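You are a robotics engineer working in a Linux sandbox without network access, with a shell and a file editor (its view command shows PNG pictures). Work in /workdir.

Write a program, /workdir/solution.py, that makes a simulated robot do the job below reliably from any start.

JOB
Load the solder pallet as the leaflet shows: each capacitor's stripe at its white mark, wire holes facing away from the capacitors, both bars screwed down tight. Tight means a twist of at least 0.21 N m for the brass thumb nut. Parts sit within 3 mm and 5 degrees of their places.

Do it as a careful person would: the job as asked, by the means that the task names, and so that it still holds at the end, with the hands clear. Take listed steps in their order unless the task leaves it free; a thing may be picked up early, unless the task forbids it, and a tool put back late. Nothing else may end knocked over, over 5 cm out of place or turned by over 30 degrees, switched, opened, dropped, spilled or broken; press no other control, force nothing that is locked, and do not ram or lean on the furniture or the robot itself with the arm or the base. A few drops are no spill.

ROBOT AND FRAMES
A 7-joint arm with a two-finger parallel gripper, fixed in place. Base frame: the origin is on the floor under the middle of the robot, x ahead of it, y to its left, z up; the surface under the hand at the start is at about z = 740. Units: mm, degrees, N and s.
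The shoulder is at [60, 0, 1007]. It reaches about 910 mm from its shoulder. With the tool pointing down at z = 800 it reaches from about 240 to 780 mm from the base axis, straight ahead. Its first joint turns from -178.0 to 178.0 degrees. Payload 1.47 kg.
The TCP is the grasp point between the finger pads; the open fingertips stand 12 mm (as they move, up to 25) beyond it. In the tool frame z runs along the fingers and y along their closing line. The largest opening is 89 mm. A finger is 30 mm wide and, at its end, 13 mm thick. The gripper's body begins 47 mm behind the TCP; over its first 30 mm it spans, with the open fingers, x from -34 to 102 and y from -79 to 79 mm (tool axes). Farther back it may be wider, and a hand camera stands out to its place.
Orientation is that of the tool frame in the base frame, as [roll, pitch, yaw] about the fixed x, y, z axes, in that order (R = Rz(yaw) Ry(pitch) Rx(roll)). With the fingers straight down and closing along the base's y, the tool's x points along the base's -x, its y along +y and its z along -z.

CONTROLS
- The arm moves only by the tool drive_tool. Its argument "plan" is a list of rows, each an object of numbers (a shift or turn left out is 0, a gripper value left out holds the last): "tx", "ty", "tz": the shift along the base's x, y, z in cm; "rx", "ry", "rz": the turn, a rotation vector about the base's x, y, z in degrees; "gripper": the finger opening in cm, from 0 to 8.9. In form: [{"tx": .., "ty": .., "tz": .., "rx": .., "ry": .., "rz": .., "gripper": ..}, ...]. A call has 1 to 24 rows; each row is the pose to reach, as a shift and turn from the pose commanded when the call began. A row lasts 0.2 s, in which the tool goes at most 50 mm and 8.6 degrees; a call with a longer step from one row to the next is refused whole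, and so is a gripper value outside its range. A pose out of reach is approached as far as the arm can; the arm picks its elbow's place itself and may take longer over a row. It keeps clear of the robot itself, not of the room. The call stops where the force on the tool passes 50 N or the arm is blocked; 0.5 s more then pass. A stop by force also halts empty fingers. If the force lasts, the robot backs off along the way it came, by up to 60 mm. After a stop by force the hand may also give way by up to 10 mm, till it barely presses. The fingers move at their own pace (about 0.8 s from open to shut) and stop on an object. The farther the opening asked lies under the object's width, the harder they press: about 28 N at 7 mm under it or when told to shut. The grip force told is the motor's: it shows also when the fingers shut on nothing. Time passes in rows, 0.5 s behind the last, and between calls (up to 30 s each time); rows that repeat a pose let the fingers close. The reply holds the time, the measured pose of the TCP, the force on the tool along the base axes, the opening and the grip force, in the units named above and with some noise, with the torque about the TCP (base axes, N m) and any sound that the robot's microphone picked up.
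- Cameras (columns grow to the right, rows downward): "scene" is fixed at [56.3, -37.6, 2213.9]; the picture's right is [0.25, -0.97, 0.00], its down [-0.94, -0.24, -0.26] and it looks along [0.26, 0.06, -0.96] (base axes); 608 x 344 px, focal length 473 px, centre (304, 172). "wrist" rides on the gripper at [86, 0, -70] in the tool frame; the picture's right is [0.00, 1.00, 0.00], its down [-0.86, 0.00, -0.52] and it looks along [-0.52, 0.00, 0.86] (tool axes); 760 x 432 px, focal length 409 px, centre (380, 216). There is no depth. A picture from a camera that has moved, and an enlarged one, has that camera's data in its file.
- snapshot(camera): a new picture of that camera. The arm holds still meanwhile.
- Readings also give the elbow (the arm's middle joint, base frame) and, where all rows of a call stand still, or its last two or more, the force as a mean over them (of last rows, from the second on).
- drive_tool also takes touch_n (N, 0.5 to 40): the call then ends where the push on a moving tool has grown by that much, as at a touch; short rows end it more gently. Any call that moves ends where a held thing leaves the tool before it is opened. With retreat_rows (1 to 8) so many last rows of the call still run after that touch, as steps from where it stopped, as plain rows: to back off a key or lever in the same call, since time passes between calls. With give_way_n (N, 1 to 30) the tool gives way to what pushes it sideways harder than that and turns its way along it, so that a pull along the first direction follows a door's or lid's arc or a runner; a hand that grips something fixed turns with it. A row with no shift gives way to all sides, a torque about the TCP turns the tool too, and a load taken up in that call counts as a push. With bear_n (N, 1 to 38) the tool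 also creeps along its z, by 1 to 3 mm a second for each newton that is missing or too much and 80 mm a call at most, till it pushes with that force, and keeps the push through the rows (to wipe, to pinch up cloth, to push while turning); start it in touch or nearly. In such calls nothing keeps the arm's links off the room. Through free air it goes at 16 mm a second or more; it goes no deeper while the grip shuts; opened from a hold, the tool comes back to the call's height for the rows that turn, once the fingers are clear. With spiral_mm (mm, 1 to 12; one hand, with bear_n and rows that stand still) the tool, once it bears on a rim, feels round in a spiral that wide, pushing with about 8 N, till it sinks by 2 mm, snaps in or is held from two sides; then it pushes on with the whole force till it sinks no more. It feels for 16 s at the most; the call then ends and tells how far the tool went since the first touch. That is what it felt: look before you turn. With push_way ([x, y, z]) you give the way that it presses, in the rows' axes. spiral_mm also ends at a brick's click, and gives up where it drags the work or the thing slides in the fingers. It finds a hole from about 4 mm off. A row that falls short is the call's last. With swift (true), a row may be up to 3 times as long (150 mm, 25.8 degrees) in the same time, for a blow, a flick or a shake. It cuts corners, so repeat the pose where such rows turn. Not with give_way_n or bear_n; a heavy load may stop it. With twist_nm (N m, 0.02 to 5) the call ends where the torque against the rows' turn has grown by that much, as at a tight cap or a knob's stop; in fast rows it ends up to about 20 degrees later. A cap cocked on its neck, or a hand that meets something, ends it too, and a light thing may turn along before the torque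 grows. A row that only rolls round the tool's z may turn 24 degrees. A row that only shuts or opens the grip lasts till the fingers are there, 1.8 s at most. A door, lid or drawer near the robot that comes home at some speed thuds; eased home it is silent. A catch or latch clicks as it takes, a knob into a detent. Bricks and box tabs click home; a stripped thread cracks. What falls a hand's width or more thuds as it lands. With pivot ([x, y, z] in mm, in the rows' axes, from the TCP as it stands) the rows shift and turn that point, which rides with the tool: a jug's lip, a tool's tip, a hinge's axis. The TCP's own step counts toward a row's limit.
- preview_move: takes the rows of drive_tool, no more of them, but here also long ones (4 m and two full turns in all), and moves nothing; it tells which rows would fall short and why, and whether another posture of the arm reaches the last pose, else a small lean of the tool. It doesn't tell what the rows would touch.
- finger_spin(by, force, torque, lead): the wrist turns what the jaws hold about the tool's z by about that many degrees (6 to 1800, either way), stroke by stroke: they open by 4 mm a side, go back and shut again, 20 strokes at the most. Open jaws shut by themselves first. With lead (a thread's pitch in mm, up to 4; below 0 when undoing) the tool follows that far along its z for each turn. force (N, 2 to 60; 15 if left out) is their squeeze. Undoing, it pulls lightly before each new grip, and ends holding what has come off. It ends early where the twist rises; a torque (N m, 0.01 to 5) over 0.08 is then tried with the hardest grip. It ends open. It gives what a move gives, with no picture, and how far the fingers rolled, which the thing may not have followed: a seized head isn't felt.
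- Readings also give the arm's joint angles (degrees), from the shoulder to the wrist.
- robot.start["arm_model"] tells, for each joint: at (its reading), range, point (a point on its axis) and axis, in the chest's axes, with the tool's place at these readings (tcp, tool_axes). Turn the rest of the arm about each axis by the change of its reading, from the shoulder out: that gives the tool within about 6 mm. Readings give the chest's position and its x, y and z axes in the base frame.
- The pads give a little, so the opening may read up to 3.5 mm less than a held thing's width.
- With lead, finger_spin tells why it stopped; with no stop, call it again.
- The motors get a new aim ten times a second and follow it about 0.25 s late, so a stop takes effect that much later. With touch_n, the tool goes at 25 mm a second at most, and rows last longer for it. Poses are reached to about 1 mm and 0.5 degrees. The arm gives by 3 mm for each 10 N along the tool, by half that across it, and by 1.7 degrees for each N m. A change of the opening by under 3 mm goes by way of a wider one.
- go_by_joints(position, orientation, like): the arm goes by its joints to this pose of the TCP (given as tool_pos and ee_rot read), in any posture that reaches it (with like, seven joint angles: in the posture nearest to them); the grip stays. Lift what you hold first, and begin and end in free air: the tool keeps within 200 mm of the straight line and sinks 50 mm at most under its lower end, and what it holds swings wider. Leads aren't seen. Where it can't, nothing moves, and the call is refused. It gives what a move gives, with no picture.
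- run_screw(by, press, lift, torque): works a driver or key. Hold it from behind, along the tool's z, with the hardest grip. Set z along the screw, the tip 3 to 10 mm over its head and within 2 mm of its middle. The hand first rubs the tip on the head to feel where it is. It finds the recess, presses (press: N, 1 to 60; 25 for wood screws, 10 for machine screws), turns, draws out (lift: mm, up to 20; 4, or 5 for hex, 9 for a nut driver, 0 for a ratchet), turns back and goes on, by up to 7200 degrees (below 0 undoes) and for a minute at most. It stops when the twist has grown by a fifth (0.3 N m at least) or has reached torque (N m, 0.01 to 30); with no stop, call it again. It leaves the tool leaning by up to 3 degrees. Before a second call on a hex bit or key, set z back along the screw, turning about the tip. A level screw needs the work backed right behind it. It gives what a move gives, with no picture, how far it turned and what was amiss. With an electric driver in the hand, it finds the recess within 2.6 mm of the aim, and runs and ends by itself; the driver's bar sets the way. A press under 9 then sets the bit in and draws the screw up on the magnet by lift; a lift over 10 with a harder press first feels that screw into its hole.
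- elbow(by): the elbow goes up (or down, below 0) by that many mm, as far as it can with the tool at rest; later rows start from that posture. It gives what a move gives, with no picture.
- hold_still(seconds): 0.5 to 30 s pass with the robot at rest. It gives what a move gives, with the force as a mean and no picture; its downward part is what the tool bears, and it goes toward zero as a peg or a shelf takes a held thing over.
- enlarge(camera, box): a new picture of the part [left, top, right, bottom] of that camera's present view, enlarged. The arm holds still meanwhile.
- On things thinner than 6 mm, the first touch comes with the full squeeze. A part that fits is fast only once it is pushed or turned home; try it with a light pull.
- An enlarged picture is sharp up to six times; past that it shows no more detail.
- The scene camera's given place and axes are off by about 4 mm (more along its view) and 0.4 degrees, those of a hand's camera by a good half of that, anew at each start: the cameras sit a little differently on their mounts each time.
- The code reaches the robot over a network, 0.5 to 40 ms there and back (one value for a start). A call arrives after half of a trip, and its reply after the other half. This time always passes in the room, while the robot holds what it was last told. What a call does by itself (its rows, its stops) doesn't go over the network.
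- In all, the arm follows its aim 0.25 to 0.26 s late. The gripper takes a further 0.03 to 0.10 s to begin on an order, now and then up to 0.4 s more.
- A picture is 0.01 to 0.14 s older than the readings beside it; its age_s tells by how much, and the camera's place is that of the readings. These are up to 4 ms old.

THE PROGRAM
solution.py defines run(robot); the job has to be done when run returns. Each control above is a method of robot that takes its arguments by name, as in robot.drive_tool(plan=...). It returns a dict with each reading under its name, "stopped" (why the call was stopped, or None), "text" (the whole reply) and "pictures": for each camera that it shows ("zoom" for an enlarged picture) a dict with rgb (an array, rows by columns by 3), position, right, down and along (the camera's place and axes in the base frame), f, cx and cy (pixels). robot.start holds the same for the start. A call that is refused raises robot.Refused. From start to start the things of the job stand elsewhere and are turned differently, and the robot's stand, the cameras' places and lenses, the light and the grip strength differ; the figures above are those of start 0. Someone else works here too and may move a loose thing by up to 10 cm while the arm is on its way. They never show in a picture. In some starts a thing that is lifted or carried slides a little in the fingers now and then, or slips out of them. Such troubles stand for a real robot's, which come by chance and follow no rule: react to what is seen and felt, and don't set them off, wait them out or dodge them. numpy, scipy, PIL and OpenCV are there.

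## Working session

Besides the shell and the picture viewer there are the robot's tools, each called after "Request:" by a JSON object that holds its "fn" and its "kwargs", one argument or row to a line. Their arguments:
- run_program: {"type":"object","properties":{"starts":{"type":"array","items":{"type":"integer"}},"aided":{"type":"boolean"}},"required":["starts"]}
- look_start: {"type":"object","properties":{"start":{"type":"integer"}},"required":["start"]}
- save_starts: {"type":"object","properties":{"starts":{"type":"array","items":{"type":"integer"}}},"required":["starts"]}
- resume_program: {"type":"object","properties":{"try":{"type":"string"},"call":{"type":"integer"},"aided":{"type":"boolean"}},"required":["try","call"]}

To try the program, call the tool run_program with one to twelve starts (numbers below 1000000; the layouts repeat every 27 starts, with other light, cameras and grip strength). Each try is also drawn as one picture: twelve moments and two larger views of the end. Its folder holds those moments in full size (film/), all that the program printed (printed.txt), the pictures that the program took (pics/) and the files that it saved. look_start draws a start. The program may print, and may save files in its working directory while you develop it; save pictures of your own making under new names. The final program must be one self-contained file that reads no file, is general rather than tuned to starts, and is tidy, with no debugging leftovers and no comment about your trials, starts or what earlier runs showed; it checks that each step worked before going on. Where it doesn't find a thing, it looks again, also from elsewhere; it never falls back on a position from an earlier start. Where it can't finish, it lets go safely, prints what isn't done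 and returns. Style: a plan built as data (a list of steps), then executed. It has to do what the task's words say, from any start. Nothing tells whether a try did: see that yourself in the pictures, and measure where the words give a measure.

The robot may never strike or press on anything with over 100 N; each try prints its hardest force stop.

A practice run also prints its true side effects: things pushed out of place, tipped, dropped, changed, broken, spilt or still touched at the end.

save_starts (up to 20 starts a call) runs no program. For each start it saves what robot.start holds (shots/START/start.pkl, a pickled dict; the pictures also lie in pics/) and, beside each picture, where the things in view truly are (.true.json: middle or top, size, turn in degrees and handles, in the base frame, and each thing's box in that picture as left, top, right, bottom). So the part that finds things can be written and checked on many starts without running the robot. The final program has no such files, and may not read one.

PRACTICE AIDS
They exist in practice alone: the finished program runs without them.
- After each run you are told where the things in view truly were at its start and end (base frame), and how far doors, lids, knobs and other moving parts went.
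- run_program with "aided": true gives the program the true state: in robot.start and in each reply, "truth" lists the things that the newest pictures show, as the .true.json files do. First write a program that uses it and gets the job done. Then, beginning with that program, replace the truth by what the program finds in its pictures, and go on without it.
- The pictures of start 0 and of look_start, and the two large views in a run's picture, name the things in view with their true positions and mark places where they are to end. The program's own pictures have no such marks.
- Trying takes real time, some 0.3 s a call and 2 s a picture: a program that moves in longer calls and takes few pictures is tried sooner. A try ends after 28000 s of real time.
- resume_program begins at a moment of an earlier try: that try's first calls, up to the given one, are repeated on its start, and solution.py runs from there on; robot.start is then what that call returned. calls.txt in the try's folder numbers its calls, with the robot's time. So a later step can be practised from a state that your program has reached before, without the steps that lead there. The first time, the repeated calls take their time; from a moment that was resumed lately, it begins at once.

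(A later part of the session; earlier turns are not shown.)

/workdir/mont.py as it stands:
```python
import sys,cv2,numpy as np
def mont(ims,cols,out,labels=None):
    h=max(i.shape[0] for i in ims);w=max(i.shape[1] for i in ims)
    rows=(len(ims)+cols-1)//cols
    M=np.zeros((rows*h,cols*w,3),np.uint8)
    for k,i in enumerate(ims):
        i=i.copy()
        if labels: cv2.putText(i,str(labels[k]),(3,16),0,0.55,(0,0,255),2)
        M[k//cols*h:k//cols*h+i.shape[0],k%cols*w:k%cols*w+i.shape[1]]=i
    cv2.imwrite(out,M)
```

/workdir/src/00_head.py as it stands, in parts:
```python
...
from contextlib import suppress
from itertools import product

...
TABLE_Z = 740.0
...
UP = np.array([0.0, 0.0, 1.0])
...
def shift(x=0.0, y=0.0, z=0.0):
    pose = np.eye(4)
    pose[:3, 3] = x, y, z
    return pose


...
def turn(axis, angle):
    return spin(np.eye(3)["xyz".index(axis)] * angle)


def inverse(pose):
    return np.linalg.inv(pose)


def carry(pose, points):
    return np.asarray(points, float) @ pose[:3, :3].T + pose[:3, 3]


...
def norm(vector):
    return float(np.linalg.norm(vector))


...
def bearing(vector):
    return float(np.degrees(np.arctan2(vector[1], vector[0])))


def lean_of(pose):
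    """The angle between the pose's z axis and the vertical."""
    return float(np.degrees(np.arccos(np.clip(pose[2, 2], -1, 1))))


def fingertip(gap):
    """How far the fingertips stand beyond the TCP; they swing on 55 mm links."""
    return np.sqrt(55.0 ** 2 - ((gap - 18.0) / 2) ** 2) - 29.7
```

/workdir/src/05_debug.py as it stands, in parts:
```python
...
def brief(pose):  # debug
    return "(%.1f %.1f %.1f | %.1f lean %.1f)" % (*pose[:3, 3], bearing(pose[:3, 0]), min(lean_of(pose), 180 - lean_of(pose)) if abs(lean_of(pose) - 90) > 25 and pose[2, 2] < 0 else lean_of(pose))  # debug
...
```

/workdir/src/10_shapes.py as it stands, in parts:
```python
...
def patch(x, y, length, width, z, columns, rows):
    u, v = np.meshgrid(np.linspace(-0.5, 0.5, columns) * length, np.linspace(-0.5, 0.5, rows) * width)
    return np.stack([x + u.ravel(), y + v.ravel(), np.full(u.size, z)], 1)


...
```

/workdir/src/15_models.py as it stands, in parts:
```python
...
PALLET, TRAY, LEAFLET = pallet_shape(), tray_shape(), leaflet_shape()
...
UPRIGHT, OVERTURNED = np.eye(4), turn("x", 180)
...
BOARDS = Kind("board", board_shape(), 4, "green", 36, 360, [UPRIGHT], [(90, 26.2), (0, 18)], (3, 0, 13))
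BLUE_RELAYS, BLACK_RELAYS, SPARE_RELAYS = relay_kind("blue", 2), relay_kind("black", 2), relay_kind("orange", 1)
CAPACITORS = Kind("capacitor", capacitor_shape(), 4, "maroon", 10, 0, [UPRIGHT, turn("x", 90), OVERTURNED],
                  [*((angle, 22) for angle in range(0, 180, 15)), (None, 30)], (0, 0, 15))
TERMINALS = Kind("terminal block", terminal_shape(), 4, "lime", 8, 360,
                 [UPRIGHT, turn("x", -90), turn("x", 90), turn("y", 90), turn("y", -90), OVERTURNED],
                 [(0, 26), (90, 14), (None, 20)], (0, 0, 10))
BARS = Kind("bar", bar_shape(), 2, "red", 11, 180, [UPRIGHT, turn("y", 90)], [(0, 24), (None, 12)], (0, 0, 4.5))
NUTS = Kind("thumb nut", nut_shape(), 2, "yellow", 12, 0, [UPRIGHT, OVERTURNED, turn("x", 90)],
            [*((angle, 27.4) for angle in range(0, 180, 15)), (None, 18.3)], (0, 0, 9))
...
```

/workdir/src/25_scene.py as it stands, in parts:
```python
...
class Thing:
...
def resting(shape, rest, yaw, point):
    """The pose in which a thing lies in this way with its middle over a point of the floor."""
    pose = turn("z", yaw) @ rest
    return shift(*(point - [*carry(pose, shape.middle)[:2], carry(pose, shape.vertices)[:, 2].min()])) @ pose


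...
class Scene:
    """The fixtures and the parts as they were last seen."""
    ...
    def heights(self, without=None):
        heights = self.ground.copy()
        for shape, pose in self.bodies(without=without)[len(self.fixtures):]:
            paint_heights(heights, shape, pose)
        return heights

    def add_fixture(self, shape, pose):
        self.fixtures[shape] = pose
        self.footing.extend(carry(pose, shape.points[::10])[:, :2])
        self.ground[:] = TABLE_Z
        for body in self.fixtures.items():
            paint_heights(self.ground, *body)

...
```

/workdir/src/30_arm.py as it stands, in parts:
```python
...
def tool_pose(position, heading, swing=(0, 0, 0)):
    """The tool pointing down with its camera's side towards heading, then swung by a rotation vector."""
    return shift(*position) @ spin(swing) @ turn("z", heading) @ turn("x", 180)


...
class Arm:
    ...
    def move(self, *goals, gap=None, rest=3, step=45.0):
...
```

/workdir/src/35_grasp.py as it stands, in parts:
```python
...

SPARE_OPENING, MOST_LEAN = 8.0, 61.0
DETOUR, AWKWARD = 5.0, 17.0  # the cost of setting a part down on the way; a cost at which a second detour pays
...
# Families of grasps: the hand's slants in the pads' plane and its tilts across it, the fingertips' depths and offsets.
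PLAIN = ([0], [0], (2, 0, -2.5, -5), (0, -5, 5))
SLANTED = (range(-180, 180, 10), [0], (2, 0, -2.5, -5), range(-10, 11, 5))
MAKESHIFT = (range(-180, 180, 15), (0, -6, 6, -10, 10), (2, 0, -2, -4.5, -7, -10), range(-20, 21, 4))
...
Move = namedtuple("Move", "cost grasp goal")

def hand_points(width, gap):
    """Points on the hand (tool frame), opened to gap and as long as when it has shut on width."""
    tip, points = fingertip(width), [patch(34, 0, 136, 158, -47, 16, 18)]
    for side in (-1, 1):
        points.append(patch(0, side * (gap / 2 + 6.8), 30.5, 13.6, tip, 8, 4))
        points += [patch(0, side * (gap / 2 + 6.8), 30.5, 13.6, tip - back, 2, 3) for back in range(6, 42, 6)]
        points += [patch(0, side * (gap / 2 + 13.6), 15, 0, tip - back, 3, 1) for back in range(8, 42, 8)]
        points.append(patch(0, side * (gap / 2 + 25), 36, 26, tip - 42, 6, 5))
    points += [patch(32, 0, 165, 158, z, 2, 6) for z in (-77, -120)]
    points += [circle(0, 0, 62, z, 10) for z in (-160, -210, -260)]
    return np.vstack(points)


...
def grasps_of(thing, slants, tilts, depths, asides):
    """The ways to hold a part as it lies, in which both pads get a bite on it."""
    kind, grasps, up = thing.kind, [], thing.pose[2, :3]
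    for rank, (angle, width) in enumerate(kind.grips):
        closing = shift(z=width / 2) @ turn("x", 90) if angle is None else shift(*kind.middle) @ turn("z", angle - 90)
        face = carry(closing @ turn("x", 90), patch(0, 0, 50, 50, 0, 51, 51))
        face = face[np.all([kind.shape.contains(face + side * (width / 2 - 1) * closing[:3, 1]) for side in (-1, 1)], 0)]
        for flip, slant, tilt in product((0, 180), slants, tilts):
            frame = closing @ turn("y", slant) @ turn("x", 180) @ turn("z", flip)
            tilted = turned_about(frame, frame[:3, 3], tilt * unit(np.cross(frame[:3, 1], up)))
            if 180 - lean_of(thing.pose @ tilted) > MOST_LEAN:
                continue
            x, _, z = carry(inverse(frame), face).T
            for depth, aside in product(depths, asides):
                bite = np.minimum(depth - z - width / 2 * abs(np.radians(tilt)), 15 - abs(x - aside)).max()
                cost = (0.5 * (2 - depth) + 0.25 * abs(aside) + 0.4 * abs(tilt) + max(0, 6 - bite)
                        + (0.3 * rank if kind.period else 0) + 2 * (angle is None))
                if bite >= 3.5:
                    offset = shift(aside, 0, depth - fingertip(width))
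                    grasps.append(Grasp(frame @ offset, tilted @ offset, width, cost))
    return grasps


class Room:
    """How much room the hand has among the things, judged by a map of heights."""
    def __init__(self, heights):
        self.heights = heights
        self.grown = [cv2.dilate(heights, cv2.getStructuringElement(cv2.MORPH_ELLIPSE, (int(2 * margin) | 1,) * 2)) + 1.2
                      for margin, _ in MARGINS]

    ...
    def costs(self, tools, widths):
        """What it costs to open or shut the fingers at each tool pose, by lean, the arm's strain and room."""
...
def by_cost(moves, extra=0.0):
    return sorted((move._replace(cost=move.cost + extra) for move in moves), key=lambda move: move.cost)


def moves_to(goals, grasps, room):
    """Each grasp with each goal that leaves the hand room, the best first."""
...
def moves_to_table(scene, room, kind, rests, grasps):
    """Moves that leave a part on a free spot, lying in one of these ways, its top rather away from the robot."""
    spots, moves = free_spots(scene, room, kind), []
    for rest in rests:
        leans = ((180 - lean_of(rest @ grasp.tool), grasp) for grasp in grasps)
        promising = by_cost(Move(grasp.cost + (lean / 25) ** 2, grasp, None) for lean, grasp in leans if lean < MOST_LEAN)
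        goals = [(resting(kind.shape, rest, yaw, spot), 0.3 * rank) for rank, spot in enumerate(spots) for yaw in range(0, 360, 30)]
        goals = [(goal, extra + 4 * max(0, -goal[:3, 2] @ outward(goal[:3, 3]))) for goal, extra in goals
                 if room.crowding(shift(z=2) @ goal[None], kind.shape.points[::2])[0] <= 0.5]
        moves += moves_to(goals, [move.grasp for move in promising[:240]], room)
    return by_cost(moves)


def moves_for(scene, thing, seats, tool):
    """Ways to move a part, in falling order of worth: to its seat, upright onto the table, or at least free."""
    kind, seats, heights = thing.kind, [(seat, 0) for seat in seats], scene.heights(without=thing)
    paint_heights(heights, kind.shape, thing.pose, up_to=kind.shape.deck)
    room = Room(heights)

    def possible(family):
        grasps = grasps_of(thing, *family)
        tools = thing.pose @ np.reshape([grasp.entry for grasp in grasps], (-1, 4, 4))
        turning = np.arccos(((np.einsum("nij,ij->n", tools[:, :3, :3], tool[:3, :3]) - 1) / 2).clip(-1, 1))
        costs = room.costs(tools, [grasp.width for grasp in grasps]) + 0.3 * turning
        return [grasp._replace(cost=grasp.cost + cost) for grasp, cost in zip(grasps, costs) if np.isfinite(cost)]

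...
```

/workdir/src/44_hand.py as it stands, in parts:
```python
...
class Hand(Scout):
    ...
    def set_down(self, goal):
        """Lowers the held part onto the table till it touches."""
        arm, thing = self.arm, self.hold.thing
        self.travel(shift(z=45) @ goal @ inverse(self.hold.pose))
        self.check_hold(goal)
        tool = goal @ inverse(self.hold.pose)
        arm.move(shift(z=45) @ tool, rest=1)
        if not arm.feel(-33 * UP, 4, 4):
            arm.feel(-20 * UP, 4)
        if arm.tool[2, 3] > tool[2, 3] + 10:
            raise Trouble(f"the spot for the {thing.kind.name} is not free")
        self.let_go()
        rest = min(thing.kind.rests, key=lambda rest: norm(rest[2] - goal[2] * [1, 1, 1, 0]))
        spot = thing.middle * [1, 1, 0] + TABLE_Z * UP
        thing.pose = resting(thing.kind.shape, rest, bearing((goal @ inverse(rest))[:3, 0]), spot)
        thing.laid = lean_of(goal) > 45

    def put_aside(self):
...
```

```bash
cd /workdir; export OMP_NUM_THREADS=1 OPENBLAS_NUM_THREADS=1; cat > ed.py <<'E'
def sub(f,a,b):
    f=f if '/' in f else 'src/'+f
    s=open(f).read(); assert s.count(a)==1,(f,a,s.count(a)); open(f,'w').write(s.replace(a,b))
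E
python - <<'E'
from ed import sub
sub('35_grasp.py','''        leans = ((180 - lean_of(rest @ grasp.tool), grasp) for grasp in grasps)
        promising = by_cost(Move(grasp.cost + (lean / 25) ** 2, grasp, None) for lean, grasp in leans if lean < MOST_LEAN)
''','''        lying, promising = resting(kind.shape, rest, 0, np.zeros(3)), []
        for grasp in grasps:
            tool = lying @ grasp.tool
            lean = 180 - lean_of(tool)
            if lean < MOST_LEAN and carry(tool, hand_points(grasp.width, grasp.width + SPARE_OPENING))[:, 2].min() > HEADROOM:
                promising.append(Move(grasp.cost + (lean / 25) ** 2, grasp, lying))
''')
sub('35_grasp.py','for move in promising[:240]]','for move in by_cost(promising)[:160]]')
sub('35_grasp.py','SPARE_OPENING, MOST_LEAN = 8.0, 61.0','SPARE_OPENING, HEADROOM, MOST_LEAN = 8.0, 1.2, 61.0')
sub('35_grasp.py','(int(2 * margin) | 1,) * 2)) + 1.2','(int(2 * margin) | 1,) * 2)) + HEADROOM')
sub('35_grasp.py','def hand_points','@lru_cache(64)\ndef hand_points')
sub('00_head.py','from itertools','from functools import lru_cache\nfrom itertools')
E
sed -i 's/if r!=.ok. or t>6:/if r!="ok" or t>12 or (pose[2,2]<.9 and m.goal[2,2]<.9 and abs(m.goal[2,2]-pose[2,2])<.5):/' t20.py
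(timeout 550 python t20.py 1 160 > /tmp/a.txt 2>&1 &  timeout 550 python t20.py 2 160 > /tmp/b.txt 2>&1; wait); cat /tmp/a.txt /tmp/b.txt
```

```text
capacitor pallet ok (67.4 10.6 43.8 | -170.3 lean 0.0) [ 0.  0. -1.] 4.9s 3.1
terminal block pallet ok (-2.4 -105.4 20.7 | -45.5 lean 90.0) [ 0. -1.  0.] 3.1s 6.7
thumb nut pallet ok (125.2 -117.9 29.3 | -79.7 lean 0.0) [ 0.  0. -1.] 4.0s 1.7
terminal block tray ok (47.5 119.7 24.9 | 76.9 lean 90.0) [ 0. -1.  0.] 3.4s 12.4
terminal block tray ok (-4.4 -52.7 18.9 | -98.3 lean 90.0) [0. 1. 0.] 3.9s 14.0
thumb nut tray ok (16.7 -44.9 30.3 | 15.0 lean 0.0) [ 0.  0. -1.] 5.5s 2.0
thumb nut pallet ok (94.5 111.0 24.7 | 98.1 lean 90.0) [0. 1. 0.] 3.9s 14.0
terminal block tray ok (-127.5 -157.4 6.9 | 167.9 lean 90.0) [ 0. -1.  0.] 3.1s 13.3
thumb nut tray ok (88.1 -175.3 18.3 | 123.5 lean 0.0) [ 0.  0. -1.] 3.0s 3.1
thumb nut pallet ok (-110.5 55.3 60.5 | -69.6 lean 0.0) [ 0.  0. -1.] 4.1s 1.7
blue relay tray ok (62.2 107.4 36.8 | -172.4 lean 90.0) [0. 1. 0.] 5.1s 12.0
thumb nut pallet ok (5.3 -95.1 13.8 | -81.0 lean 0.0) [0. 0. 1.] 12.4s 12.4
blue relay tray ok (-89.4 -15.5 36.8 | 43.5 lean 90.0) [0. 1. 0.] 5.4s 12.2
capacitor tray ok (5.4 103.0 23.0 | -140.5 lean 90.0) [0. 1. 0.] 5.1s 13.0
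terminal block tray ok (70.6 126.0 18.9 | 52.1 lean 90.0) [ 0. -1.  0.] 1.8s 17.0
blue relay pallet ok (-9.1 -22.1 34.3 | -74.2 lean 90.0) [-1.  0.  0.] 4.9s 13.6
terminal block pallet ok (115.6 -98.2 24.5 | 40.2 lean 90.0) [ 0. -1.  0.] 4.0s 12.2
blue relay tray ok (62.6 -200.3 15.8 | 102.9 lean 90.0) [-1.  0.  0.] 4.2s 13.1
terminal block tray ok (-4.0 67.7 18.9 | 40.6 lean 90.0) [ 0. -1.  0.] 1.6s 17.0
thumb nut tray none (62.9 -175.8 13.7 | 139.7 lean 90.0) [0. 1. 0.] 6.0s None
blue relay pallet ok (127.6 135.2 35.8 | -13.8 lean 90.0) [0. 1. 0.] 4.9s 12.1
capacitor tray ok (0.7 -169.1 52.0 | 66.1 lean 0.0) [ 0.  0. -1.] 7.1s 0.0
thumb nut tray ok (80.6 33.4 25.7 | 167.4 lean 90.0) [0. 1. 0.] 3.3s 12.4
terminal block tray ok (18.3 209.2 6.9 | -162.1 lean 90.0) [ 0. -1.  0.] 1.8s 13.6
thumb nut tray ok (11.9 63.4 30.3 | 131.4 lean 0.0) [ 0.  0. -1.] 3.5s 2.0
terminal block pallet ok (84.4 -123.9 17.9 | 171.3 lean 90.0) [0. 1. 0.] 3.1s 13.1
blue relay tray ok (-44.0 39.2 36.8 | -144.6 lean 90.0) [0. 1. 0.] 4.7s 12.2
thumb nut tray ok (74.2 115.0 30.3 | 28.1 lean 0.0) [ 0.  0. -1.] 6.8s 2.0
terminal block pallet none (-73.7 -94.7 20.7 | -66.4 lean 90.0) [0. 1. 0.] 5.1s None
terminal block tray ok (28.7 207.9 12.9 | -53.6 lean 90.0) [-1.  0.  0.] 4.5s 15.0
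capacitor tray ok (71.9 -106.5 42.0 | 55.5 lean 0.0) [ 0.  0. -1.] 6.1s 0.0
capacitor pallet ok (-10.3 99.1 43.8 | -30.5 lean 0.0) [ 0.  0. -1.] 5.0s 0.1
capacitor tray ok (-108.0 174.1 11.0 | -48.0 lean 90.0) [0. 1. 0.] 1.9s 14.5
thumb nut tray ok (128.2 141.4 18.3 | 144.0 lean 0.0) [ 0.  0. -1.] 2.8s 3.6
thumb nut pallet ok (102.7 44.7 46.2 | -29.9 lean 90.0) [0. 1. 0.] 3.4s 12.9
capacitor tray ok (-20.0 -192.1 30.0 | -173.3 lean 0.0) [ 0.  0. -1.] 5.0s 1.8
thumb nut tray ok (75.9 -192.9 18.3 | 148.4 lean 0.0) [ 0.  0. -1.] 4.0s 1.7
terminal block tray ok (-80.5 -172.7 12.9 | 115.6 lean 90.0) [-1.  0.  0.] 8.7s 8.9
blue relay pallet ok (-73.0 -20.0 38.6 | -145.4 lean 90.0) [0. 1. 0.] 6.1s 13.9
thumb nut pallet ok (73.4 -105.5 24.7 | -54.2 lean 90.0) [0. 1. 0.] 6.1s 14.8
capacitor tray ok (77.9 -175.9 11.0 | -86.6 lean 90.0) [0. 1. 0.] 1.9s 26.0
thumb nut tray ok (-67.2 -95.1 30.3 | 94.4 lean 0.0) [ 0.  0. -1.] 6.4s 2.0
terminal block pallet ok (11.8 64.7 49.1 | 158.8 lean 90.0) [0. 1. 0.] 7.3s 12.1
terminal block tray ok (20.1 -28.0 24.9 | 93.2 lean 90.0) [-1.  0.  0.] 5.9s 12.3
terminal block pallet none (-60.7 -33.9 32.5 | -9.4 lean 0.0) [ 0.  0. -1.] 5.9s None
thumb nut tray ok (-43.7 -132.1 25.7 | -101.9 lean 90.0) [0. 1. 0.] 5.5s 13.4
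blue relay pallet ok (105.6 41.4 42.4 | -11.1 lean 90.0) [0. 1. 0.] 6.5s 12.1
terminal block pallet ok (132.3 -123.7 17.9 | 45.5 lean 90.0) [ 0. -1.  0.] 4.8s 13.7
thumb nut pallet ok (63.7 -45.4 54.9 | 169.7 lean 0.0) [ 0.  0. -1.] 7.1s 1.9
terminal block pallet ok (5.0 121.6 17.9 | -55.5 lean 90.0) [0. 1. 0.] 5.2s 13.8
thumb nut pallet ok (-1.9 123.5 29.3 | -120.6 lean 0.0) [ 0.  0. -1.] 7.7s 1.9
capacitor tray ok (-76.0 -15.1 23.0 | -134.0 lean 90.0) [0. 1. 0.] 5.2s 13.1
terminal block tray ok (135.5 65.3 6.9 | -102.6 lean 90.0) [0. 1. 0.] 0.9s 23.7
[(('blue relay', 'pallet', 'ok'), 20), (('blue relay', 'tray', 'ok'), 20), (('capacitor', 'pallet', 'ok'), 20), (('capacitor', 'tray', 'ok'), 20), (('terminal block', 'pallet', 'none'), 2), (('terminal block', 'pallet', 'ok'), 18), (('terminal block', 'tray', 'ok'), 20), (('thumb nut', 'pallet', 'ok'), 20), (('thumb nut', 'tray', 'none'), 1), (('thumb nut', 'tray', 'ok'), 19)]
thumb nut pallet ok (26.5 32.4 60.5 | -20.6 lean 0.0) [ 0.  0. -1.] 3.6s 1.7
thumb nut tray ok (66.2 -183.1 18.3 | -18.1 lean 0.0) [ 0.  0. -1.] 1.9s 4.4
thumb nut pallet ok (-18.8 -5.6 27.5 | -14.6 lean 90.0) [0. 1. 0.] 2.8s 13.3
terminal block tray ok (-3.0 91.8 18.9 | -71.0 lean 90.0) [0. 1. 0.] 2.4s 14.2
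capacitor tray ok (-121.9 62.8 30.0 | 47.5 lean 0.0) [ 0.  0. -1.] 4.5s 3.5
thumb nut tray none (-89.5 176.9 13.7 | -36.7 lean 90.0) [0. 1. 0.] 4.3s None
capacitor pallet ok (75.7 83.7 42.6 | 26.7 lean 0.0) [ 0.  0. -1.] 3.6s 14.2
thumb nut pallet ok (61.5 -116.5 29.3 | -33.4 lean 0.0) [ 0.  0. -1.] 5.4s 2.5
capacitor tray ok (-97.3 177.6 30.0 | 105.9 lean 0.0) [ 0.  0. -1.] 6.4s 0.4
terminal block pallet ok (-106.6 -61.6 55.1 | 90.8 lean 90.0) [1. 0. 0.] 3.7s 12.3
thumb nut tray ok (-75.0 179.5 13.7 | -31.4 lean 90.0) [0. 1. 0.] 5.7s 16.0
terminal block pallet ok (-0.3 35.7 26.7 | -75.7 lean 90.0) [1. 0. 0.] 5.9s 20.5
terminal block tray ok (-84.9 -103.2 31.9 | -16.5 lean 0.0) [ 0.  0. -1.] 5.0s 0.1
thumb nut tray ok (133.1 193.6 18.3 | 165.7 lean 0.0) [ 0.  0. -1.] 4.9s 1.7
terminal block tray ok (-25.1 173.0 28.9 | -82.5 lean 90.0) [0. 1. 0.] 3.8s 12.4
capacitor tray ok (122.4 158.1 30.0 | 7.1 lean 0.0) [ 0.  0. -1.] 5.1s 0.8
thumb nut tray none (53.4 163.7 13.7 | 131.8 lean 90.0) [0. 1. 0.] 4.0s None
blue relay tray ok (139.4 177.8 24.8 | -110.3 lean 90.0) [0. 1. 0.] 3.9s 12.4
terminal block tray ok (28.0 132.0 24.9 | -167.8 lean 90.0) [-1.  0.  0.] 3.2s 12.7
thumb nut tray ok (7.6 57.7 30.3 | -101.6 lean 0.0) [ 0.  0. -1.] 4.0s 2.0
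blue relay pallet ok (36.8 -90.7 34.3 | 119.0 lean 90.0) [-1.  0.  0.] 2.3s 16.0
terminal block pallet ok (-52.2 -80.6 30.5 | 18.7 lean 90.0) [-1.  0.  0.] 1.9s 17.7
terminal block pallet ok (-119.6 5.0 20.7 | 113.5 lean 90.0) [ 0. -1.  0.] 2.0s 19.8
thumb nut tray ok (72.6 58.1 30.3 | -66.8 lean 0.0) [ 0.  0. -1.] 3.8s 2.0
capacitor pallet ok (-15.2 130.9 22.0 | 3.8 lean 90.0) [0. 1. 0.] 3.0s 12.4
terminal block pallet ok (19.9 123.6 23.9 | -166.9 lean 90.0) [1. 0. 0.] 3.6s 15.2
thumb nut pallet ok (-82.7 -97.4 32.1 | 53.0 lean 0.0) [ 0.  0. -1.] 3.4s 14.3
thumb nut tray ok (-20.2 192.9 18.3 | 77.4 lean 0.0) [ 0.  0. -1.] 2.0s 3.5
thumb nut pallet ok (-116.7 42.3 60.5 | -135.6 lean 0.0) [ 0.  0. -1.] 7.1s 1.7
blue relay tray ok (-105.8 3.2 42.8 | -177.3 lean 90.0) [0. 1. 0.] 6.6s 12.0
thumb nut tray ok (-18.1 -150.7 38.3 | -18.4 lean 0.0) [ 0.  0. -1.] 7.6s 1.7
blue relay pallet ok (-91.1 -111.2 35.8 | 35.6 lean 90.0) [0. 1. 0.] 4.5s 13.7
capacitor pallet ok (-146.0 45.2 41.0 | 129.1 lean 0.0) [ 0.  0. -1.] 4.1s 0.9
thumb nut pallet ok (-1.9 95.4 32.1 | -51.8 lean 0.0) [ 0.  0. -1.] 3.6s 12.4
capacitor tray ok (79.5 187.4 30.0 | -120.1 lean 0.0) [ 0.  0. -1.] 4.8s 0.0
terminal block tray ok (77.1 -126.7 24.9 | 45.7 lean 90.0) [-1.  0.  0.] 3.5s 12.5
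blue relay pallet ok (-80.4 11.7 38.6 | 36.1 lean 90.0) [0. 1. 0.] 3.0s 14.7
capacitor tray ok (129.8 38.3 30.0 | 58.8 lean 0.0) [ 0.  0. -1.] 4.6s 1.7
terminal block tray ok (62.7 -120.1 18.9 | -59.8 lean 90.0) [ 0. -1.  0.] 4.3s 16.1
thumb nut tray ok (-72.1 -82.3 30.3 | -113.0 lean 0.0) [ 0.  0. -1.] 7.5s 2.0
capacitor pallet ok (-13.0 14.2 24.7 | -18.3 lean 90.0) [0. 1. 0.] 6.0s 14.4
terminal block pallet ok (71.9 -76.6 25.5 | -147.5 lean 90.0) [-1.  0.  0.] 1.6s 36.5
terminal block tray ok (-103.7 163.2 6.9 | -179.0 lean 90.0) [0. 1. 0.] 2.7s 14.1
capacitor pallet ok (-18.5 -40.7 48.2 | 73.9 lean 0.0) [ 0.  0. -1.] 8.4s 0.3
terminal block pallet ok (110.6 -88.6 30.5 | -114.3 lean 90.0) [1. 0. 0.] 5.5s 12.4
blue relay pallet ok (108.2 83.8 43.0 | -22.3 lean 90.0) [0. 1. 0.] 5.8s 12.1
terminal block pallet ok (73.2 13.9 26.7 | -24.1 lean 90.0) [-1.  0.  0.] 6.0s 15.2
thumb nut pallet ok (-148.8 -111.4 29.3 | -129.5 lean 0.0) [ 0.  0. -1.] 5.8s 2.1
thumb nut tray ok (-77.2 -68.0 25.7 | -79.2 lean 90.0) [0. 1. 0.] 6.1s 12.7
[(('blue relay', 'pallet', 'ok'), 20), (('blue relay', 'tray', 'ok'), 20), (('capacitor', 'pallet', 'ok'), 20), (('capacitor', 'tray', 'ok'), 20), (('terminal block', 'pallet', 'ok'), 20), (('terminal block', 'tray', 'ok'), 20), (('thumb nut', 'pallet', 'ok'), 20), (('thumb nut', 'tray', 'none'), 2), (('thumb nut', 'tray', 'ok'), 18)]
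```

```bash
cd /workdir; export OMP_NUM_THREADS=1 OPENBLAS_NUM_THREADS=1; cat > t21.py <<'E'
from lib import *
import lib; lib.log=lambda *a:None
pal=shift(450,0,740)@turn('z',-90); tray=pal@shift(-295,36,0)
sc=Scene(); sc.add_fixture(PALLET,pal); sc.add_fixture(TRAY,tray); sc.footing+= [np.array([800,-500]),np.array([300,-520])]
tool=tool_pose((450,0,900),0)
for kind in (CAPACITORS,NUTS):
  for yaw in (0,50,100,170):
    pose=resting(kind.shape,OVERTURNED,yaw,carry(tray,(75,0,12))); th=Thing(kind,pose,.8); sc.things=[th]
    m=next(moves_for(sc,th,[pal@shift(0,0,70)],tool)); print(kind.name,yaw,m.cost,brief(pose@m.grasp.tool),brief(m.goal),m.goal[2,:3].round(2))
    room=Room(sc.heights(th)); G=grasps_of(th,*SLANTED); c=room.costs(pose@np.array([g.tool for g in G]),[g.width for g in G]); G=[g for g,x in zip(G,c) if np.isfinite(x)]
    lying=resting(kind.shape,kind.rests[1 if kind is CAPACITORS else 2],0,np.zeros(3))
    ok=[g for g in G if 180-lean_of(lying@g.tool)<61]; ok2=[g for g in ok if carry(lying@g.tool,hand_points(g.width,g.width+8))[:,2].min()>1.2]
    print(len(G),len(ok),len(ok2))
E
python t21.py
```

```text
capacitor 0 23.83510980384095 (486.0 200.0 790.3 | 90.0 lean 50.0) (324.6 -480.0 751.0 | 90.0 lean 90.0) [0. 1. 0.]
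3561 211 3
capacitor 50 23.462051977183684 (502.5 206.2 785.2 | 140.0 lean 60.0) (324.6 -480.0 751.0 | 90.0 lean 90.0) [0. 1. 0.]
3535 239 7
capacitor 100 22.275625009561047 (505.2 223.4 790.2 | 10.0 lean 40.0) (324.6 -480.0 751.0 | 90.0 lean 90.0) [0. 1. 0.]
3567 227 10
capacitor 170 20.89627068520322 (489.8 241.5 779.6 | -100.0 lean 60.0) (324.6 -480.0 751.0 | 90.0 lean 90.0) [0. 1. 0.]
3535 307 19
thumb nut 0 2.000000000000001 (486.0 220.0 784.4 | 0.0 lean 0.0) (340.0 -480.0 758.3 | 0.0 lean 0.0) [ 0.  0. -1.]
547 34 0
thumb nut 50 2.026179938779915 (486.0 220.0 784.4 | 5.0 lean 0.0) (340.0 -480.0 758.3 | 0.0 lean 0.0) [ 0.  0. -1.]
520 29 0
thumb nut 100 2.026179938779915 (486.0 220.0 784.4 | -5.0 lean 0.0) (340.0 -480.0 758.3 | 0.0 lean 0.0) [ 0.  0. -1.]
515 20 0
thumb nut 170 2.026179938779914 (486.0 220.0 784.4 | 5.0 lean 0.0) (340.0 -480.0 758.3 | 0.0 lean 0.0) [ 0.  0. -1.]
520 44 0
```

```bash
cd /workdir; export OMP_NUM_THREADS=1 OPENBLAS_NUM_THREADS=1; python - <<'E'
from ed import sub
s=open('src/35_grasp.py').read()
i=s.index('    def possible(family)')
s=s[:i]+'''    @lru_cache
    def possible(family):
        grasps = grasps_of(thing, *family)
        tools = thing.pose @ np.reshape([grasp.entry for grasp in grasps], (-1, 4, 4))
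        turning = np.arccos(((np.einsum("nij,ij->n", tools[:, :3, :3], tool[:3, :3]) - 1) / 2).clip(-1, 1))
        costs = room.costs(tools, [grasp.width for grasp in grasps]) + 0.3 * turning
        return [grasp._replace(cost=grasp.cost + cost) for grasp, cost in zip(grasps, costs) if np.isfinite(cost)]

    def via_table(rests, family, extra=0.0):
        return by_cost(moves_to_table(scene, room, kind, rests, possible(family)), extra)

    on_side = [rest for rest in kind.rests if abs(rest[2, 2]) < 0.5]
    if lean_of(thing.pose) < 3:
        seating = moves_to(seats, grasps_of(thing, *PLAIN), room)
        if seating:
            direct, detour = moves_to(seats, possible(PLAIN), room), seating[0].cost + DETOUR
            yield from (move for move in direct if move.cost < detour + 1)
            yield from by_cost(direct + via_table([UPRIGHT], SLANTED, detour))
            yield from via_table([UPRIGHT], MAKESHIFT)
        return
    for family in (SLANTED, MAKESHIFT):
        raising = via_table([UPRIGHT], family)
        yield from (move for move in raising if move.cost < AWKWARD)
        yield from by_cost(raising + via_table([] if thing.laid else on_side, family, AWKWARD - DETOUR))
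    nearly_upright = [turn(axis, angle) for axis in "xy" for angle in (-12, 12)]
    for rests, family in product((nearly_upright, on_side, [OVERTURNED]), (SLANTED, MAKESHIFT)):
        yield from via_table(rests, family)
'''
s=s.replace("PLAIN = ([0], [0],","PLAIN = ((0,), (0,),").replace("SLANTED = (range(-180, 180, 10), [0],","SLANTED = (range(-180, 180, 10), (0,),").replace('''for move in by_cost(promising)[:160]], room)
    return by_cost(moves)''','''for move in by_cost(promising)[:160]], room)
    return by_cost(moves)''')
open('src/35_grasp.py','w').write(s)
E
cat > t22.py <<'E'
# chains of moves till a part is seated
from lib import *
import lib; lib.log=lambda *a:None
pal=shift(450,0,740)@turn('z',-90); tray=pal@shift(-295,36,0)
sc=Scene(); sc.add_fixture(PALLET,pal); sc.add_fixture(TRAY,tray); sc.footing+= [np.array([800,-500]),np.array([300,-520])]
tool=tool_pose((450,0,900),0); rng=np.random.default_rng(0)
for kind in [NUTS,CAPACITORS,TERMINALS,BLUE_RELAYS,BARS][int(sys.argv[1])::2]:
  for ri,rest in enumerate(kind.rests[1:]):
   for spot in (carry(tray,(75,0,12)),np.array([700,-300,740.])):
    if kind is BARS and spot[2]>740: continue
    pose=resting(kind.shape,rest,rng.uniform(0,360),spot); th=Thing(kind,pose,.8); sc.things=[th]; out=[]; t=time.time()
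    seats=[pal@shift(30.9,0,61.6 if kind is not BARS else 43)]
    for k in range(6):
        m=next(moves_for(sc,th,seats,tool),None)
        if m is None: out.append('NONE'); break
        out.append('%s c%.0f w%.0f l%.0f>%.0f%s'%('SEAT' if m.goal is seats[0] else '%.0f'%lean_of(m.goal),m.cost,m.grasp.width,180-lean_of(th.pose@m.grasp.entry),180-lean_of(m.goal@m.grasp.tool),' T'*(norm(m.grasp.tool-m.grasp.entry)>.01)))
        if m.goal is seats[0]: break
        th.pose=m.goal; th.laid=lean_of(m.goal)>45
    print(kind.name,rest[2,:3].round(),spot[2],out,'%.0fs'%(time.time()-t),flush=True)
E
(timeout 550 python t22.py 0 > /tmp/a.txt 2>&1 &  timeout 550 python t22.py 1 > /tmp/b.txt 2>&1; wait); cat /tmp/a.txt /tmp/b.txt
```

```text
thumb nut [ 0.  0. -1.] 752.0 ['90 c26 w27 l60>30', '0 c11 w27 l40>50', 'SEAT c0 w27 l0>0'] 6s
thumb nut [ 0.  0. -1.] 740.0 ['180 c2 w27 l10>10', '180 c2 w27 l10>10', '180 c2 w27 l10>10', '180 c2 w27 l10>10', '180 c2 w27 l10>10', '180 c2 w27 l10>10'] 70s
thumb nut [0. 1. 0.] 752.0 ['0 c11 w27 l60>30', 'SEAT c0 w27 l0>0'] 2s
thumb nut [0. 1. 0.] 740.0 ['90 c13 w27 l15>15', '0 c13 w27 l30>60', 'SEAT c0 w27 l0>0'] 9s
terminal block [ 0. -1.  0.] 752.0 ['90 c16 w20 l10>10', '12 c10 w26 l30>48', '0 c0 w26 l2>10', 'SEAT c0 w14 l0>0'] 14s
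terminal block [ 0. -1.  0.] 740.0 ['90 c14 w26 l10>10', '12 c9 w26 l30>48', '0 c0 w26 l2>10', 'SEAT c0 w14 l0>0'] 12s
terminal block [0. 1. 0.] 752.0 ['0 c14 w26 l60>30', 'SEAT c1 w14 l0>0'] 0s
terminal block [0. 1. 0.] 740.0 ['90 c12 w26 l10>10', '12 c8 w26 l30>48', '0 c0 w26 l2>10', 'SEAT c0 w14 l0>0'] 9s
terminal block [-1.  0.  0.] 752.0 ['90 c12 w14 l0>0', '0 c11 w14 l40>50', 'SEAT c0 w26 l0>0'] 6s
terminal block [-1.  0.  0.] 740.0 ['90 c13 w14 l10>10', '0 c11 w14 l40>50', 'SEAT c0 w26 l0>0'] 6s
terminal block [1. 0. 0.] 752.0 ['0 c10 w14 l50>40', 'SEAT c0 w26 l0>0'] 1s
terminal block [1. 0. 0.] 740.0 ['0 c10 w14 l50>40', 'SEAT c0 w26 l0>0'] 1s
terminal block [ 0.  0. -1.] 752.0 ['90 c23 w14 l50>40', '0 c11 w14 l40>50', 'SEAT c0 w26 l0>0'] 3s
terminal block [ 0.  0. -1.] 740.0 ['90 c22 w14 l40>50', '0 c11 w14 l40>50', 'SEAT c0 w26 l0>0'] 3s
bar [-1.  0.  0.] 740.0 ['90 c15 w12 l10>10', '90 c2 w12 l0>0', '90 c3 w12 l0>0', '90 c3 w12 l0>0', '90 c3 w12 l0>0', '90 c3 w12 l0>0'] 31s
capacitor [0. 1. 0.] 752.0 ['0 c10 w22 l50>40', 'SEAT c0 w22 l0>0'] 3s
capacitor [0. 1. 0.] 740.0 ['90 c12 w22 l10>10', '0 c9 w22 l30>60', 'SEAT c0 w22 l0>0'] 7s
capacitor [ 0.  0. -1.] 752.0 ['90 c21 w22 l60>30', '0 c8 w22 l30>60', 'SEAT c0 w22 l0>0'] 6s
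capacitor [ 0.  0. -1.] 740.0 ['180 c0 w22 l10>10', '180 c0 w22 l0>0', '90 c11 w22 l30>60', '0 c8 w22 l30>60', 'SEAT c0 w22 l0>0'] 84s
blue relay [-1.  0.  0.] 752.0 ['0 c9 w50 l50>40', 'SEAT c0 w32 l0>0'] 1s
blue relay [-1.  0.  0.] 740.0 ['90 c13 w50 l10>10', '0 c8 w50 l40>50', 'SEAT c0 w32 l0>0'] 7s
blue relay [0. 1. 0.] 752.0 ['0 c7 w32 l50>40', 'SEAT c1 w50 l0>0'] 2s
blue relay [0. 1. 0.] 740.0 ['0 c15 w32 l30>60', 'SEAT c1 w50 l0>0'] 1s
blue relay [ 0.  0. -1.] 752.0 ['90 c19 w32 l50>40', '0 c8 w32 l40>50', 'SEAT c1 w50 l0>0'] 3s
blue relay [ 0.  0. -1.] 740.0 ['90 c23 w50 l40>50', '0 c8 w50 l40>50', 'SEAT c0 w32 l0>0'] 1s
```

```bash
cd /workdir; export OMP_NUM_THREADS=1 OPENBLAS_NUM_THREADS=1; python - <<'E'
from ed import sub
f='35_grasp.py'
sub(f,'patch(0, 0, 50, 50, 0, 51, 51)','patch(0, 0, 40, 40, 0, 81, 81)')
sub(f,'(width / 2 - 1) * closing','(width / 2 - 0.5) * closing')
sub(f,'if bite >= 3.5:','if bite >= 3:')
sub(f,'''    on_side = [rest for rest in kind.rests if abs(rest[2, 2]) < 0.5]
''','')
s=open('src/'+f).read()
i=s.index('    for family in (SLANTED, MAKESHIFT):')
s=s[:i]+'''    tilts = product("y", (-52, 52)) if kind is BARS else product("xy", (-12, 12))
    tipping_upright = [turn(axis, angle) for axis, angle in tilts]
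    on_side = [rest @ turn("z", angle) for rest in kind.rests if abs(rest[2, 2]) < 0.5
               for angle in range(0, 360, 360 if kind.period else 90)]
    for family in (SLANTED, MAKESHIFT):
        raising = via_table([UPRIGHT], family)
        yield from (move for move in raising if move.cost < AWKWARD - DETOUR)
        raising = by_cost(raising + via_table(tipping_upright, family, 3))
        yield from (move for move in raising if move.cost < AWKWARD)
        yield from by_cost(raising + via_table([] if thing.laid else on_side, family, AWKWARD - DETOUR))
    for rests, family in product((on_side, [OVERTURNED]), (SLANTED, MAKESHIFT)):
        yield from via_table(rests, family)
'''
open('src/'+f,'w').write(s)
sub('44_hand.py','''        rest = min(thing.kind.rests, key=lambda rest: norm(rest[2] - goal[2] * [1, 1, 1, 0]))
        spot = thing.middle * [1, 1, 0] + TABLE_Z * UP
        thing.pose = resting(thing.kind.shape, rest, bearing((goal @ inverse(rest))[:3, 0]), spot)
        thing.laid = lean_of(goal) > 45
''','''        rest, yaw = (goal, 0) if lean_of(goal) > 60 else (UPRIGHT, bearing(goal[:3, 0]))
        thing.pose = resting(thing.kind.shape, rest, yaw, thing.middle * [1, 1, 0] + TABLE_Z * UP)
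        thing.laid = abs(goal[2, 2]) < 0.5
''')
E
sed -i 's/th.pose=m.goal; th.laid=lean_of(m.goal)>45/th.pose=m.goal if lean_of(m.goal)>60 else resting(kind.shape,UPRIGHT,bearing(m.goal[:3,0]),carry(m.goal,kind.shape.middle)*[1,1,0]+740*UP); th.laid=abs(m.goal[2,2])<.5/' t22.py
(timeout 550 python t22.py 0 > /tmp/a.txt 2>&1 &  timeout 550 python t22.py 1 > /tmp/b.txt 2>&1; wait); cat /tmp/a.txt /tmp/b.txt
```

```text
thumb nut [ 0.  0. -1.] 752.0 ['180 c2 w27 l0>0', '180 c2 w27 l10>10', '180 c2 w27 l10>10', '180 c2 w27 l10>10', '180 c2 w27 l10>10', '180 c2 w27 l10>10'] 55s
thumb nut [ 0.  0. -1.] 740.0 ['180 c2 w27 l10>10', '180 c2 w27 l10>10', '180 c2 w27 l10>10', '180 c2 w27 l10>10', '180 c2 w27 l10>10', '180 c2 w27 l10>10'] 55s
thumb nut [0. 1. 0.] 752.0 ['0 c11 w27 l60>30', 'SEAT c0 w27 l0>0'] 2s
thumb nut [0. 1. 0.] 740.0 ['90 c14 w27 l15>15', '12 c10 w27 l30>48', 'SEAT c0 w27 l0>0'] 8s
terminal block [ 0. -1.  0.] 752.0 ['90 c16 w20 l10>10', '12 c12 w26 l30>48', 'SEAT c0 w14 l0>0'] 8s
terminal block [ 0. -1.  0.] 740.0 ['90 c14 w26 l10>10', '12 c11 w26 l30>48', 'SEAT c0 w14 l0>0'] 6s
terminal block [0. 1. 0.] 752.0 ['12 c12 w26 l60>18', 'SEAT c1 w14 l0>0'] 2s
terminal block [0. 1. 0.] 740.0 ['12 c13 w26 l20>58', 'SEAT c1 w14 l0>0'] 1s
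terminal block [-1.  0.  0.] 752.0 ['90 c12 w14 l0>0', '0 c11 w14 l40>50', 'SEAT c0 w26 l0>0'] 6s
terminal block [-1.  0.  0.] 740.0 ['90 c13 w14 l10>10', '0 c11 w14 l40>50', 'SEAT c0 w26 l0>0'] 6s
terminal block [1. 0. 0.] 752.0 ['0 c10 w14 l50>40', 'SEAT c0 w26 l0>0'] 1s
terminal block [1. 0. 0.] 740.0 ['0 c10 w14 l50>40', 'SEAT c0 w26 l0>0'] 1s
terminal block [ 0.  0. -1.] 752.0 ['90 c23 w14 l50>40', '0 c11 w14 l40>50', 'SEAT c0 w26 l0>0'] 3s
terminal block [ 0.  0. -1.] 740.0 ['90 c22 w14 l40>50', '0 c11 w14 l40>50', 'SEAT c0 w26 l0>0'] 3s
bar [-1.  0.  0.] 740.0 ['52 c13 w12 l0>38', 'SEAT c0 w24 l0>0'] 1s
capacitor [0. 1. 0.] 752.0 ['0 c10 w22 l50>40', 'SEAT c0 w22 l0>0'] 2s
capacitor [0. 1. 0.] 740.0 ['90 c13 w22 l10>10', '0 c9 w22 l30>60', 'SEAT c0 w22 l0>0'] 5s
capacitor [ 0.  0. -1.] 752.0 ['90 c21 w22 l60>30', '0 c8 w22 l30>60', 'SEAT c0 w22 l0>0'] 5s
capacitor [ 0.  0. -1.] 740.0 ['90 c21 w22 l60>30', '0 c8 w22 l30>60', 'SEAT c0 w22 l0>0'] 4s
blue relay [-1.  0.  0.] 752.0 ['0 c9 w50 l50>40', 'SEAT c0 w32 l0>0'] 1s
blue relay [-1.  0.  0.] 740.0 ['90 c13 w50 l10>10', '0 c8 w50 l40>50', 'SEAT c0 w32 l0>0'] 4s
blue relay [0. 1. 0.] 752.0 ['0 c7 w32 l50>40', 'SEAT c1 w50 l0>0'] 1s
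blue relay [0. 1. 0.] 740.0 ['12 c10 w32 l20>58', 'SEAT c1 w50 l0>0'] 1s
blue relay [ 0.  0. -1.] 752.0 ['90 c19 w32 l50>40', '0 c8 w32 l40>50', 'SEAT c1 w50 l0>0'] 3s
blue relay [ 0.  0. -1.] 740.0 ['90 c23 w50 l40>50', '0 c8 w50 l40>50', 'SEAT c0 w32 l0>0'] 2s
```

```bash
cd /workdir; export OMP_NUM_THREADS=1 OPENBLAS_NUM_THREADS=1; python - <<'E'
from ed import sub
f='35_grasp.py'
sub(f,'''    tilts = product("y", (-52, 52)) if kind is BARS else product("xy", (-12, 12))
    tipping_upright = [turn(axis, angle) for axis, angle in tilts]
''','')
sub(f,'via_table(tipping_upright, family, 3)','via_table(tipping_into(kind, [UPRIGHT]), family, 3)')
sub(f,'product((on_side, [OVERTURNED]), (SLANTED','product((on_side, tipping_into(kind, on_side), [OVERTURNED]), (SLANTED')
sub(f,'def moves_for(','''def tipping_into(kind, rests):
    """Tilted poses from which a part drops into one of these rests by itself."""
    tilts = product("y", (-52, 52)) if kind is BARS else product("xy", (-15, 15))
    return [turn(axis, angle) @ rest for axis, angle in tilts for rest in rests]


def moves_for(''')
E
sed -i 's/th.pose=m.goal if lean_of(m.goal)>60 else/th.pose=resting(kind.shape,np.round(turn("z",-bearing(m.goal[:3,0]))@m.goal*(np.arange(4)<3))+np.diag([0,0,0,1]),bearing(m.goal[:3,0]),carry(m.goal,kind.shape.middle)*[1,1,0]+740*UP) if lean_of(m.goal)>60 else/' t22.py; sed -i 's/\[NUTS,CAPACITORS,TERMINALS,BLUE_RELAYS,BARS\]/[NUTS,TERMINALS]/' t22.py
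(timeout 550 python t22.py 0 > /tmp/a.txt 2>&1 &  timeout 550 python t22.py 1 > /tmp/b.txt 2>&1; wait); cat /tmp/a.txt /tmp/b.txt
```

```text
thumb nut [ 0.  0. -1.] 752.0 ['105 c9 w27 l20>55', '0 c12 w27 l40>50', 'SEAT c0 w27 l0>0'] 14s
thumb nut [ 0.  0. -1.] 740.0 ['105 c8 w27 l20>55', '0 c12 w27 l40>50', 'SEAT c0 w27 l0>0'] 14s
thumb nut [0. 1. 0.] 752.0 ['0 c11 w27 l60>30', 'SEAT c0 w27 l0>0'] 2s
thumb nut [0. 1. 0.] 740.0 ['90 c14 w27 l15>15', '15 c9 w27 l30>45', 'SEAT c0 w27 l0>0'] 10s
terminal block [ 0. -1.  0.] 752.0 ['15 c14 w26 l60>15', 'SEAT c0 w14 l0>0'] 2s
terminal block [ 0. -1.  0.] 740.0 ['15 c12 w26 l30>45', 'SEAT c0 w14 l0>0'] 1s
terminal block [0. 1. 0.] 752.0 ['15 c12 w26 l40>35', 'SEAT c1 w14 l0>0'] 2s
terminal block [0. 1. 0.] 740.0 ['90 c13 w26 l10>10', '15 c10 w26 l30>45', 'SEAT c1 w14 l0>0'] 7s
terminal block [-1.  0.  0.] 752.0 ['0 c10 w14 l50>40', 'SEAT c0 w26 l0>0'] 1s
terminal block [-1.  0.  0.] 740.0 ['90 c13 w14 l10>10', '0 c11 w14 l40>50', 'SEAT c0 w26 l0>0'] 6s
terminal block [1. 0. 0.] 752.0 ['15 c10 w14 l30>45', 'SEAT c1 w14 l0>0'] 2s
terminal block [1. 0. 0.] 740.0 ['0 c10 w14 l50>40', 'SEAT c0 w26 l0>0'] 1s
terminal block [ 0.  0. -1.] 752.0 ['90 c24 w14 l30>60', '0 c11 w14 l40>50', 'SEAT c0 w26 l0>0'] 4s
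terminal block [ 0.  0. -1.] 740.0 ['105 c9 w14 l20>55', '0 c11 w14 l40>50', 'SEAT c0 w26 l0>0'] 8s
```

```bash
cd /workdir; export OMP_NUM_THREADS=1 OPENBLAS_NUM_THREADS=1; cat > t23.py <<'E'
from lib import *
import lib; lib.log=lambda *a:None
pal=shift(527,-30,740)@turn('z',-90); tray=shift(563.6,265.2,740)@turn('z',-90.1)
sc=Scene(); sc.add_fixture(PALLET,pal); sc.add_fixture(TRAY,tray); sc.footing+= [np.array([800,-500]),np.array([300,-520])]
tool=tool_pose((450,0,900),0)
def first(kind,pose,seat,v=False):
    th=Thing(kind,pose,.8); sc.things=[th]; seats=[seat@turn('z',a) for a in range(0,360,kind.period or 360)]
    m=next(moves_for(sc,th,seats,tool),None)
    if m is None: return '  NONE'
    if v: print(brief(m.grasp.entry),m.grasp.width,carry(m.grasp.entry,(0,0,fingertip(m.grasp.width))))
    return '%s%4.0f/%2.0f%s'%('d' if any(m.goal is s for s in seats) else 'v',m.cost,180-lean_of(pose@m.grasp.entry),'T'*(norm(m.grasp.tool-m.grasp.entry)>.01))
if sys.argv[1]=='0':
  print(first(TERMINALS,shift(750.3,224.3,740)@turn('z',126.6),pal@shift(69+39,-56-25,12.6),True))
  print(first(BOARDS,shift(720,-482.5,740)@turn('z',93.7),pal@shift(69,-56,11),True))
  kinds=[BARS,BOARDS,NUTS]
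else: kinds=[BLUE_RELAYS,CAPACITORS,TERMINALS]
for kind in kinds:
    for r in (150,200,700,715,730,750,780,830,870) if kind is BARS else (150,200,720,780,830,870):
        t=time.time(); az=-35 if r>300 else 10
        print(kind.name[:6],r,[first(kind,resting(kind.shape,UPRIGHT,yaw,np.array([60+r*np.cos(np.radians(az)),r*np.sin(np.radians(az)),740])),pal@shift(69,56,11) if kind is not BARS else pal@shift(30.9,0,43)) for yaw in ((-35,-10,10,30,55,145) if kind.period else (0,))],'%.1fs'%(time.time()-t),flush=True)
E
(timeout 550 python t23.py 0 > /tmp/a.txt 2>&1 &  timeout 550 python t23.py 1 > /tmp/b.txt 2>&1; wait); cat /tmp/a.txt /tmp/b.txt
```

```text
(-5.8 0.0 34.6 | -180.0 lean 10.0) 14 [-1.01953739e+01 -1.46957616e-15  9.76686627e+00]
v  17/10
(3.0 8.6 38.8 | -90.0 lean 40.0) 18 [ 3.         -7.66044443 19.4278761 ]
v  16/40
bar 150 ['v   9/20', 'v  12/30', 'v  15/40', 'v  12/30', 'v   9/20', 'v   9/20'] 6.7s
bar 200 ['v   7/10', 'v   9/20', 'v   9/20', 'v   9/20', 'v   7/10', 'v   7/10'] 12.7s
bar 700 ['d   1/ 0', 'd   1/ 0', 'd   1/ 0', 'd   1/ 0', 'd   1/ 0', 'd   1/ 0'] 0.7s
bar 715 ['d   5/ 0', 'd   5/ 0', 'd   4/ 0', 'd   3/ 0', 'd   3/ 0', 'd   5/ 0'] 0.7s
bar 730 ['v   5/ 6T', 'v   9/10', 'v   7/10', 'v   7/10', 'v   7/10', 'v   5/ 6T'] 8.2s
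bar 750 ['  NONE', 'v  13/30', 'v   9/20', 'v   8/10', 'v   8/10', '  NONE'] 4.8s
bar 780 ['  NONE', 'v  15/31T', 'v  12/30', 'v   9/20', 'v   9/20', '  NONE'] 4.1s
bar 830 ['  NONE', '  NONE', 'v  25/60', 'v  16/40', 'v  13/30', '  NONE'] 3.2s
bar 870 ['  NONE', '  NONE', '  NONE', '  NONE', '  NONE', '  NONE'] 3.7s
board 150 ['v   8/20', 'v   8/20', 'v   7/20', 'v   8/20', 'v   8/20', 'v   7/20'] 15.7s
board 200 ['v   6/10', 'v   6/10', 'v   6/10', 'v   6/10', 'v   6/10', 'v   6/10'] 27.0s
board 720 ['v   6/10', 'v   6/10', 'v   6/10', 'v   7/10', 'v   7/10', 'd   5/ 0'] 19.3s
board 780 ['v   7/20', 'v   8/20', 'v   9/30', 'v  10/20', 'v   9/20', 'v   8/20'] 12.9s
board 830 ['v  10/30', 'v  12/40', 'v  23/60', 'v  15/40', 'v  13/30', 'v  10/30'] 5.9s
board 870 ['v  22/45T', 'v  23/46T', '  NONE', 'v  22/45T', 'v  22/45', 'v  18/40'] 9.6s
thumb  150 ['v   6/20'] 3.4s
thumb  200 ['v   5/10'] 4.2s
thumb  720 ['v   5/10'] 4.1s
thumb  780 ['v   6/20'] 4.5s
thumb  830 ['v  10/30'] 2.8s
thumb  870 ['v  17/45'] 3.0s
blue r 150 ['v   7/20', 'v   7/20', 'v   7/20', 'v   7/20', 'v   6/20', 'v   7/20'] 22.3s
blue r 200 ['v   6/10', 'v   6/10', 'v   6/10', 'v   6/10', 'v   6/10', 'v   6/10'] 15.6s
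blue r 720 ['v   6/10', 'v   6/10', 'v   6/10', 'v   6/10', 'v   6/10', 'v   6/10'] 15.3s
blue r 780 ['v   7/20', 'v   7/20', 'v   9/30', 'v   7/20', 'v   6/20', 'v   7/20'] 15.1s
blue r 830 ['v  10/30', 'v  11/40', 'v  20/50', 'v  11/40', 'v  10/30', 'v  10/30'] 8.7s
blue r 870 ['v  20/40', 'v  20/45T', '  NONE', 'v  19/45T', 'v  19/40', 'v  20/40'] 7.4s
capaci 150 ['v   6/20'] 5.5s
capaci 200 ['v   5/10'] 7.3s
capaci 720 ['v   5/10'] 6.6s
capaci 780 ['v   6/20'] 4.4s
capaci 830 ['v  10/30'] 4.4s
capaci 870 ['v  19/40'] 2.0s
termin 150 ['v   7/20', 'v   7/20', 'v   7/20', 'v   7/20', 'v   6/20', 'v   7/20'] 16.5s
termin 200 ['v   6/10', 'v   6/10', 'v   6/10', 'v   6/10', 'v   6/10', 'v   6/10'] 17.0s
termin 720 ['v   6/10', 'v   6/10', 'v   6/10', 'v   6/10', 'v   6/10', 'v   6/10'] 16.1s
termin 780 ['v   7/20', 'v   7/20', 'v  10/30', 'v   7/20', 'v   6/20', 'v   7/20'] 7.4s
termin 830 ['v  11/30', 'v  13/40', 'v  21/50', 'v  13/40', 'v  10/30', 'v  11/30'] 4.0s
termin 870 ['v  20/40', 'v  21/45T', '  NONE', 'v  25/46T', 'v  20/40', 'v  20/40'] 4.3s
```

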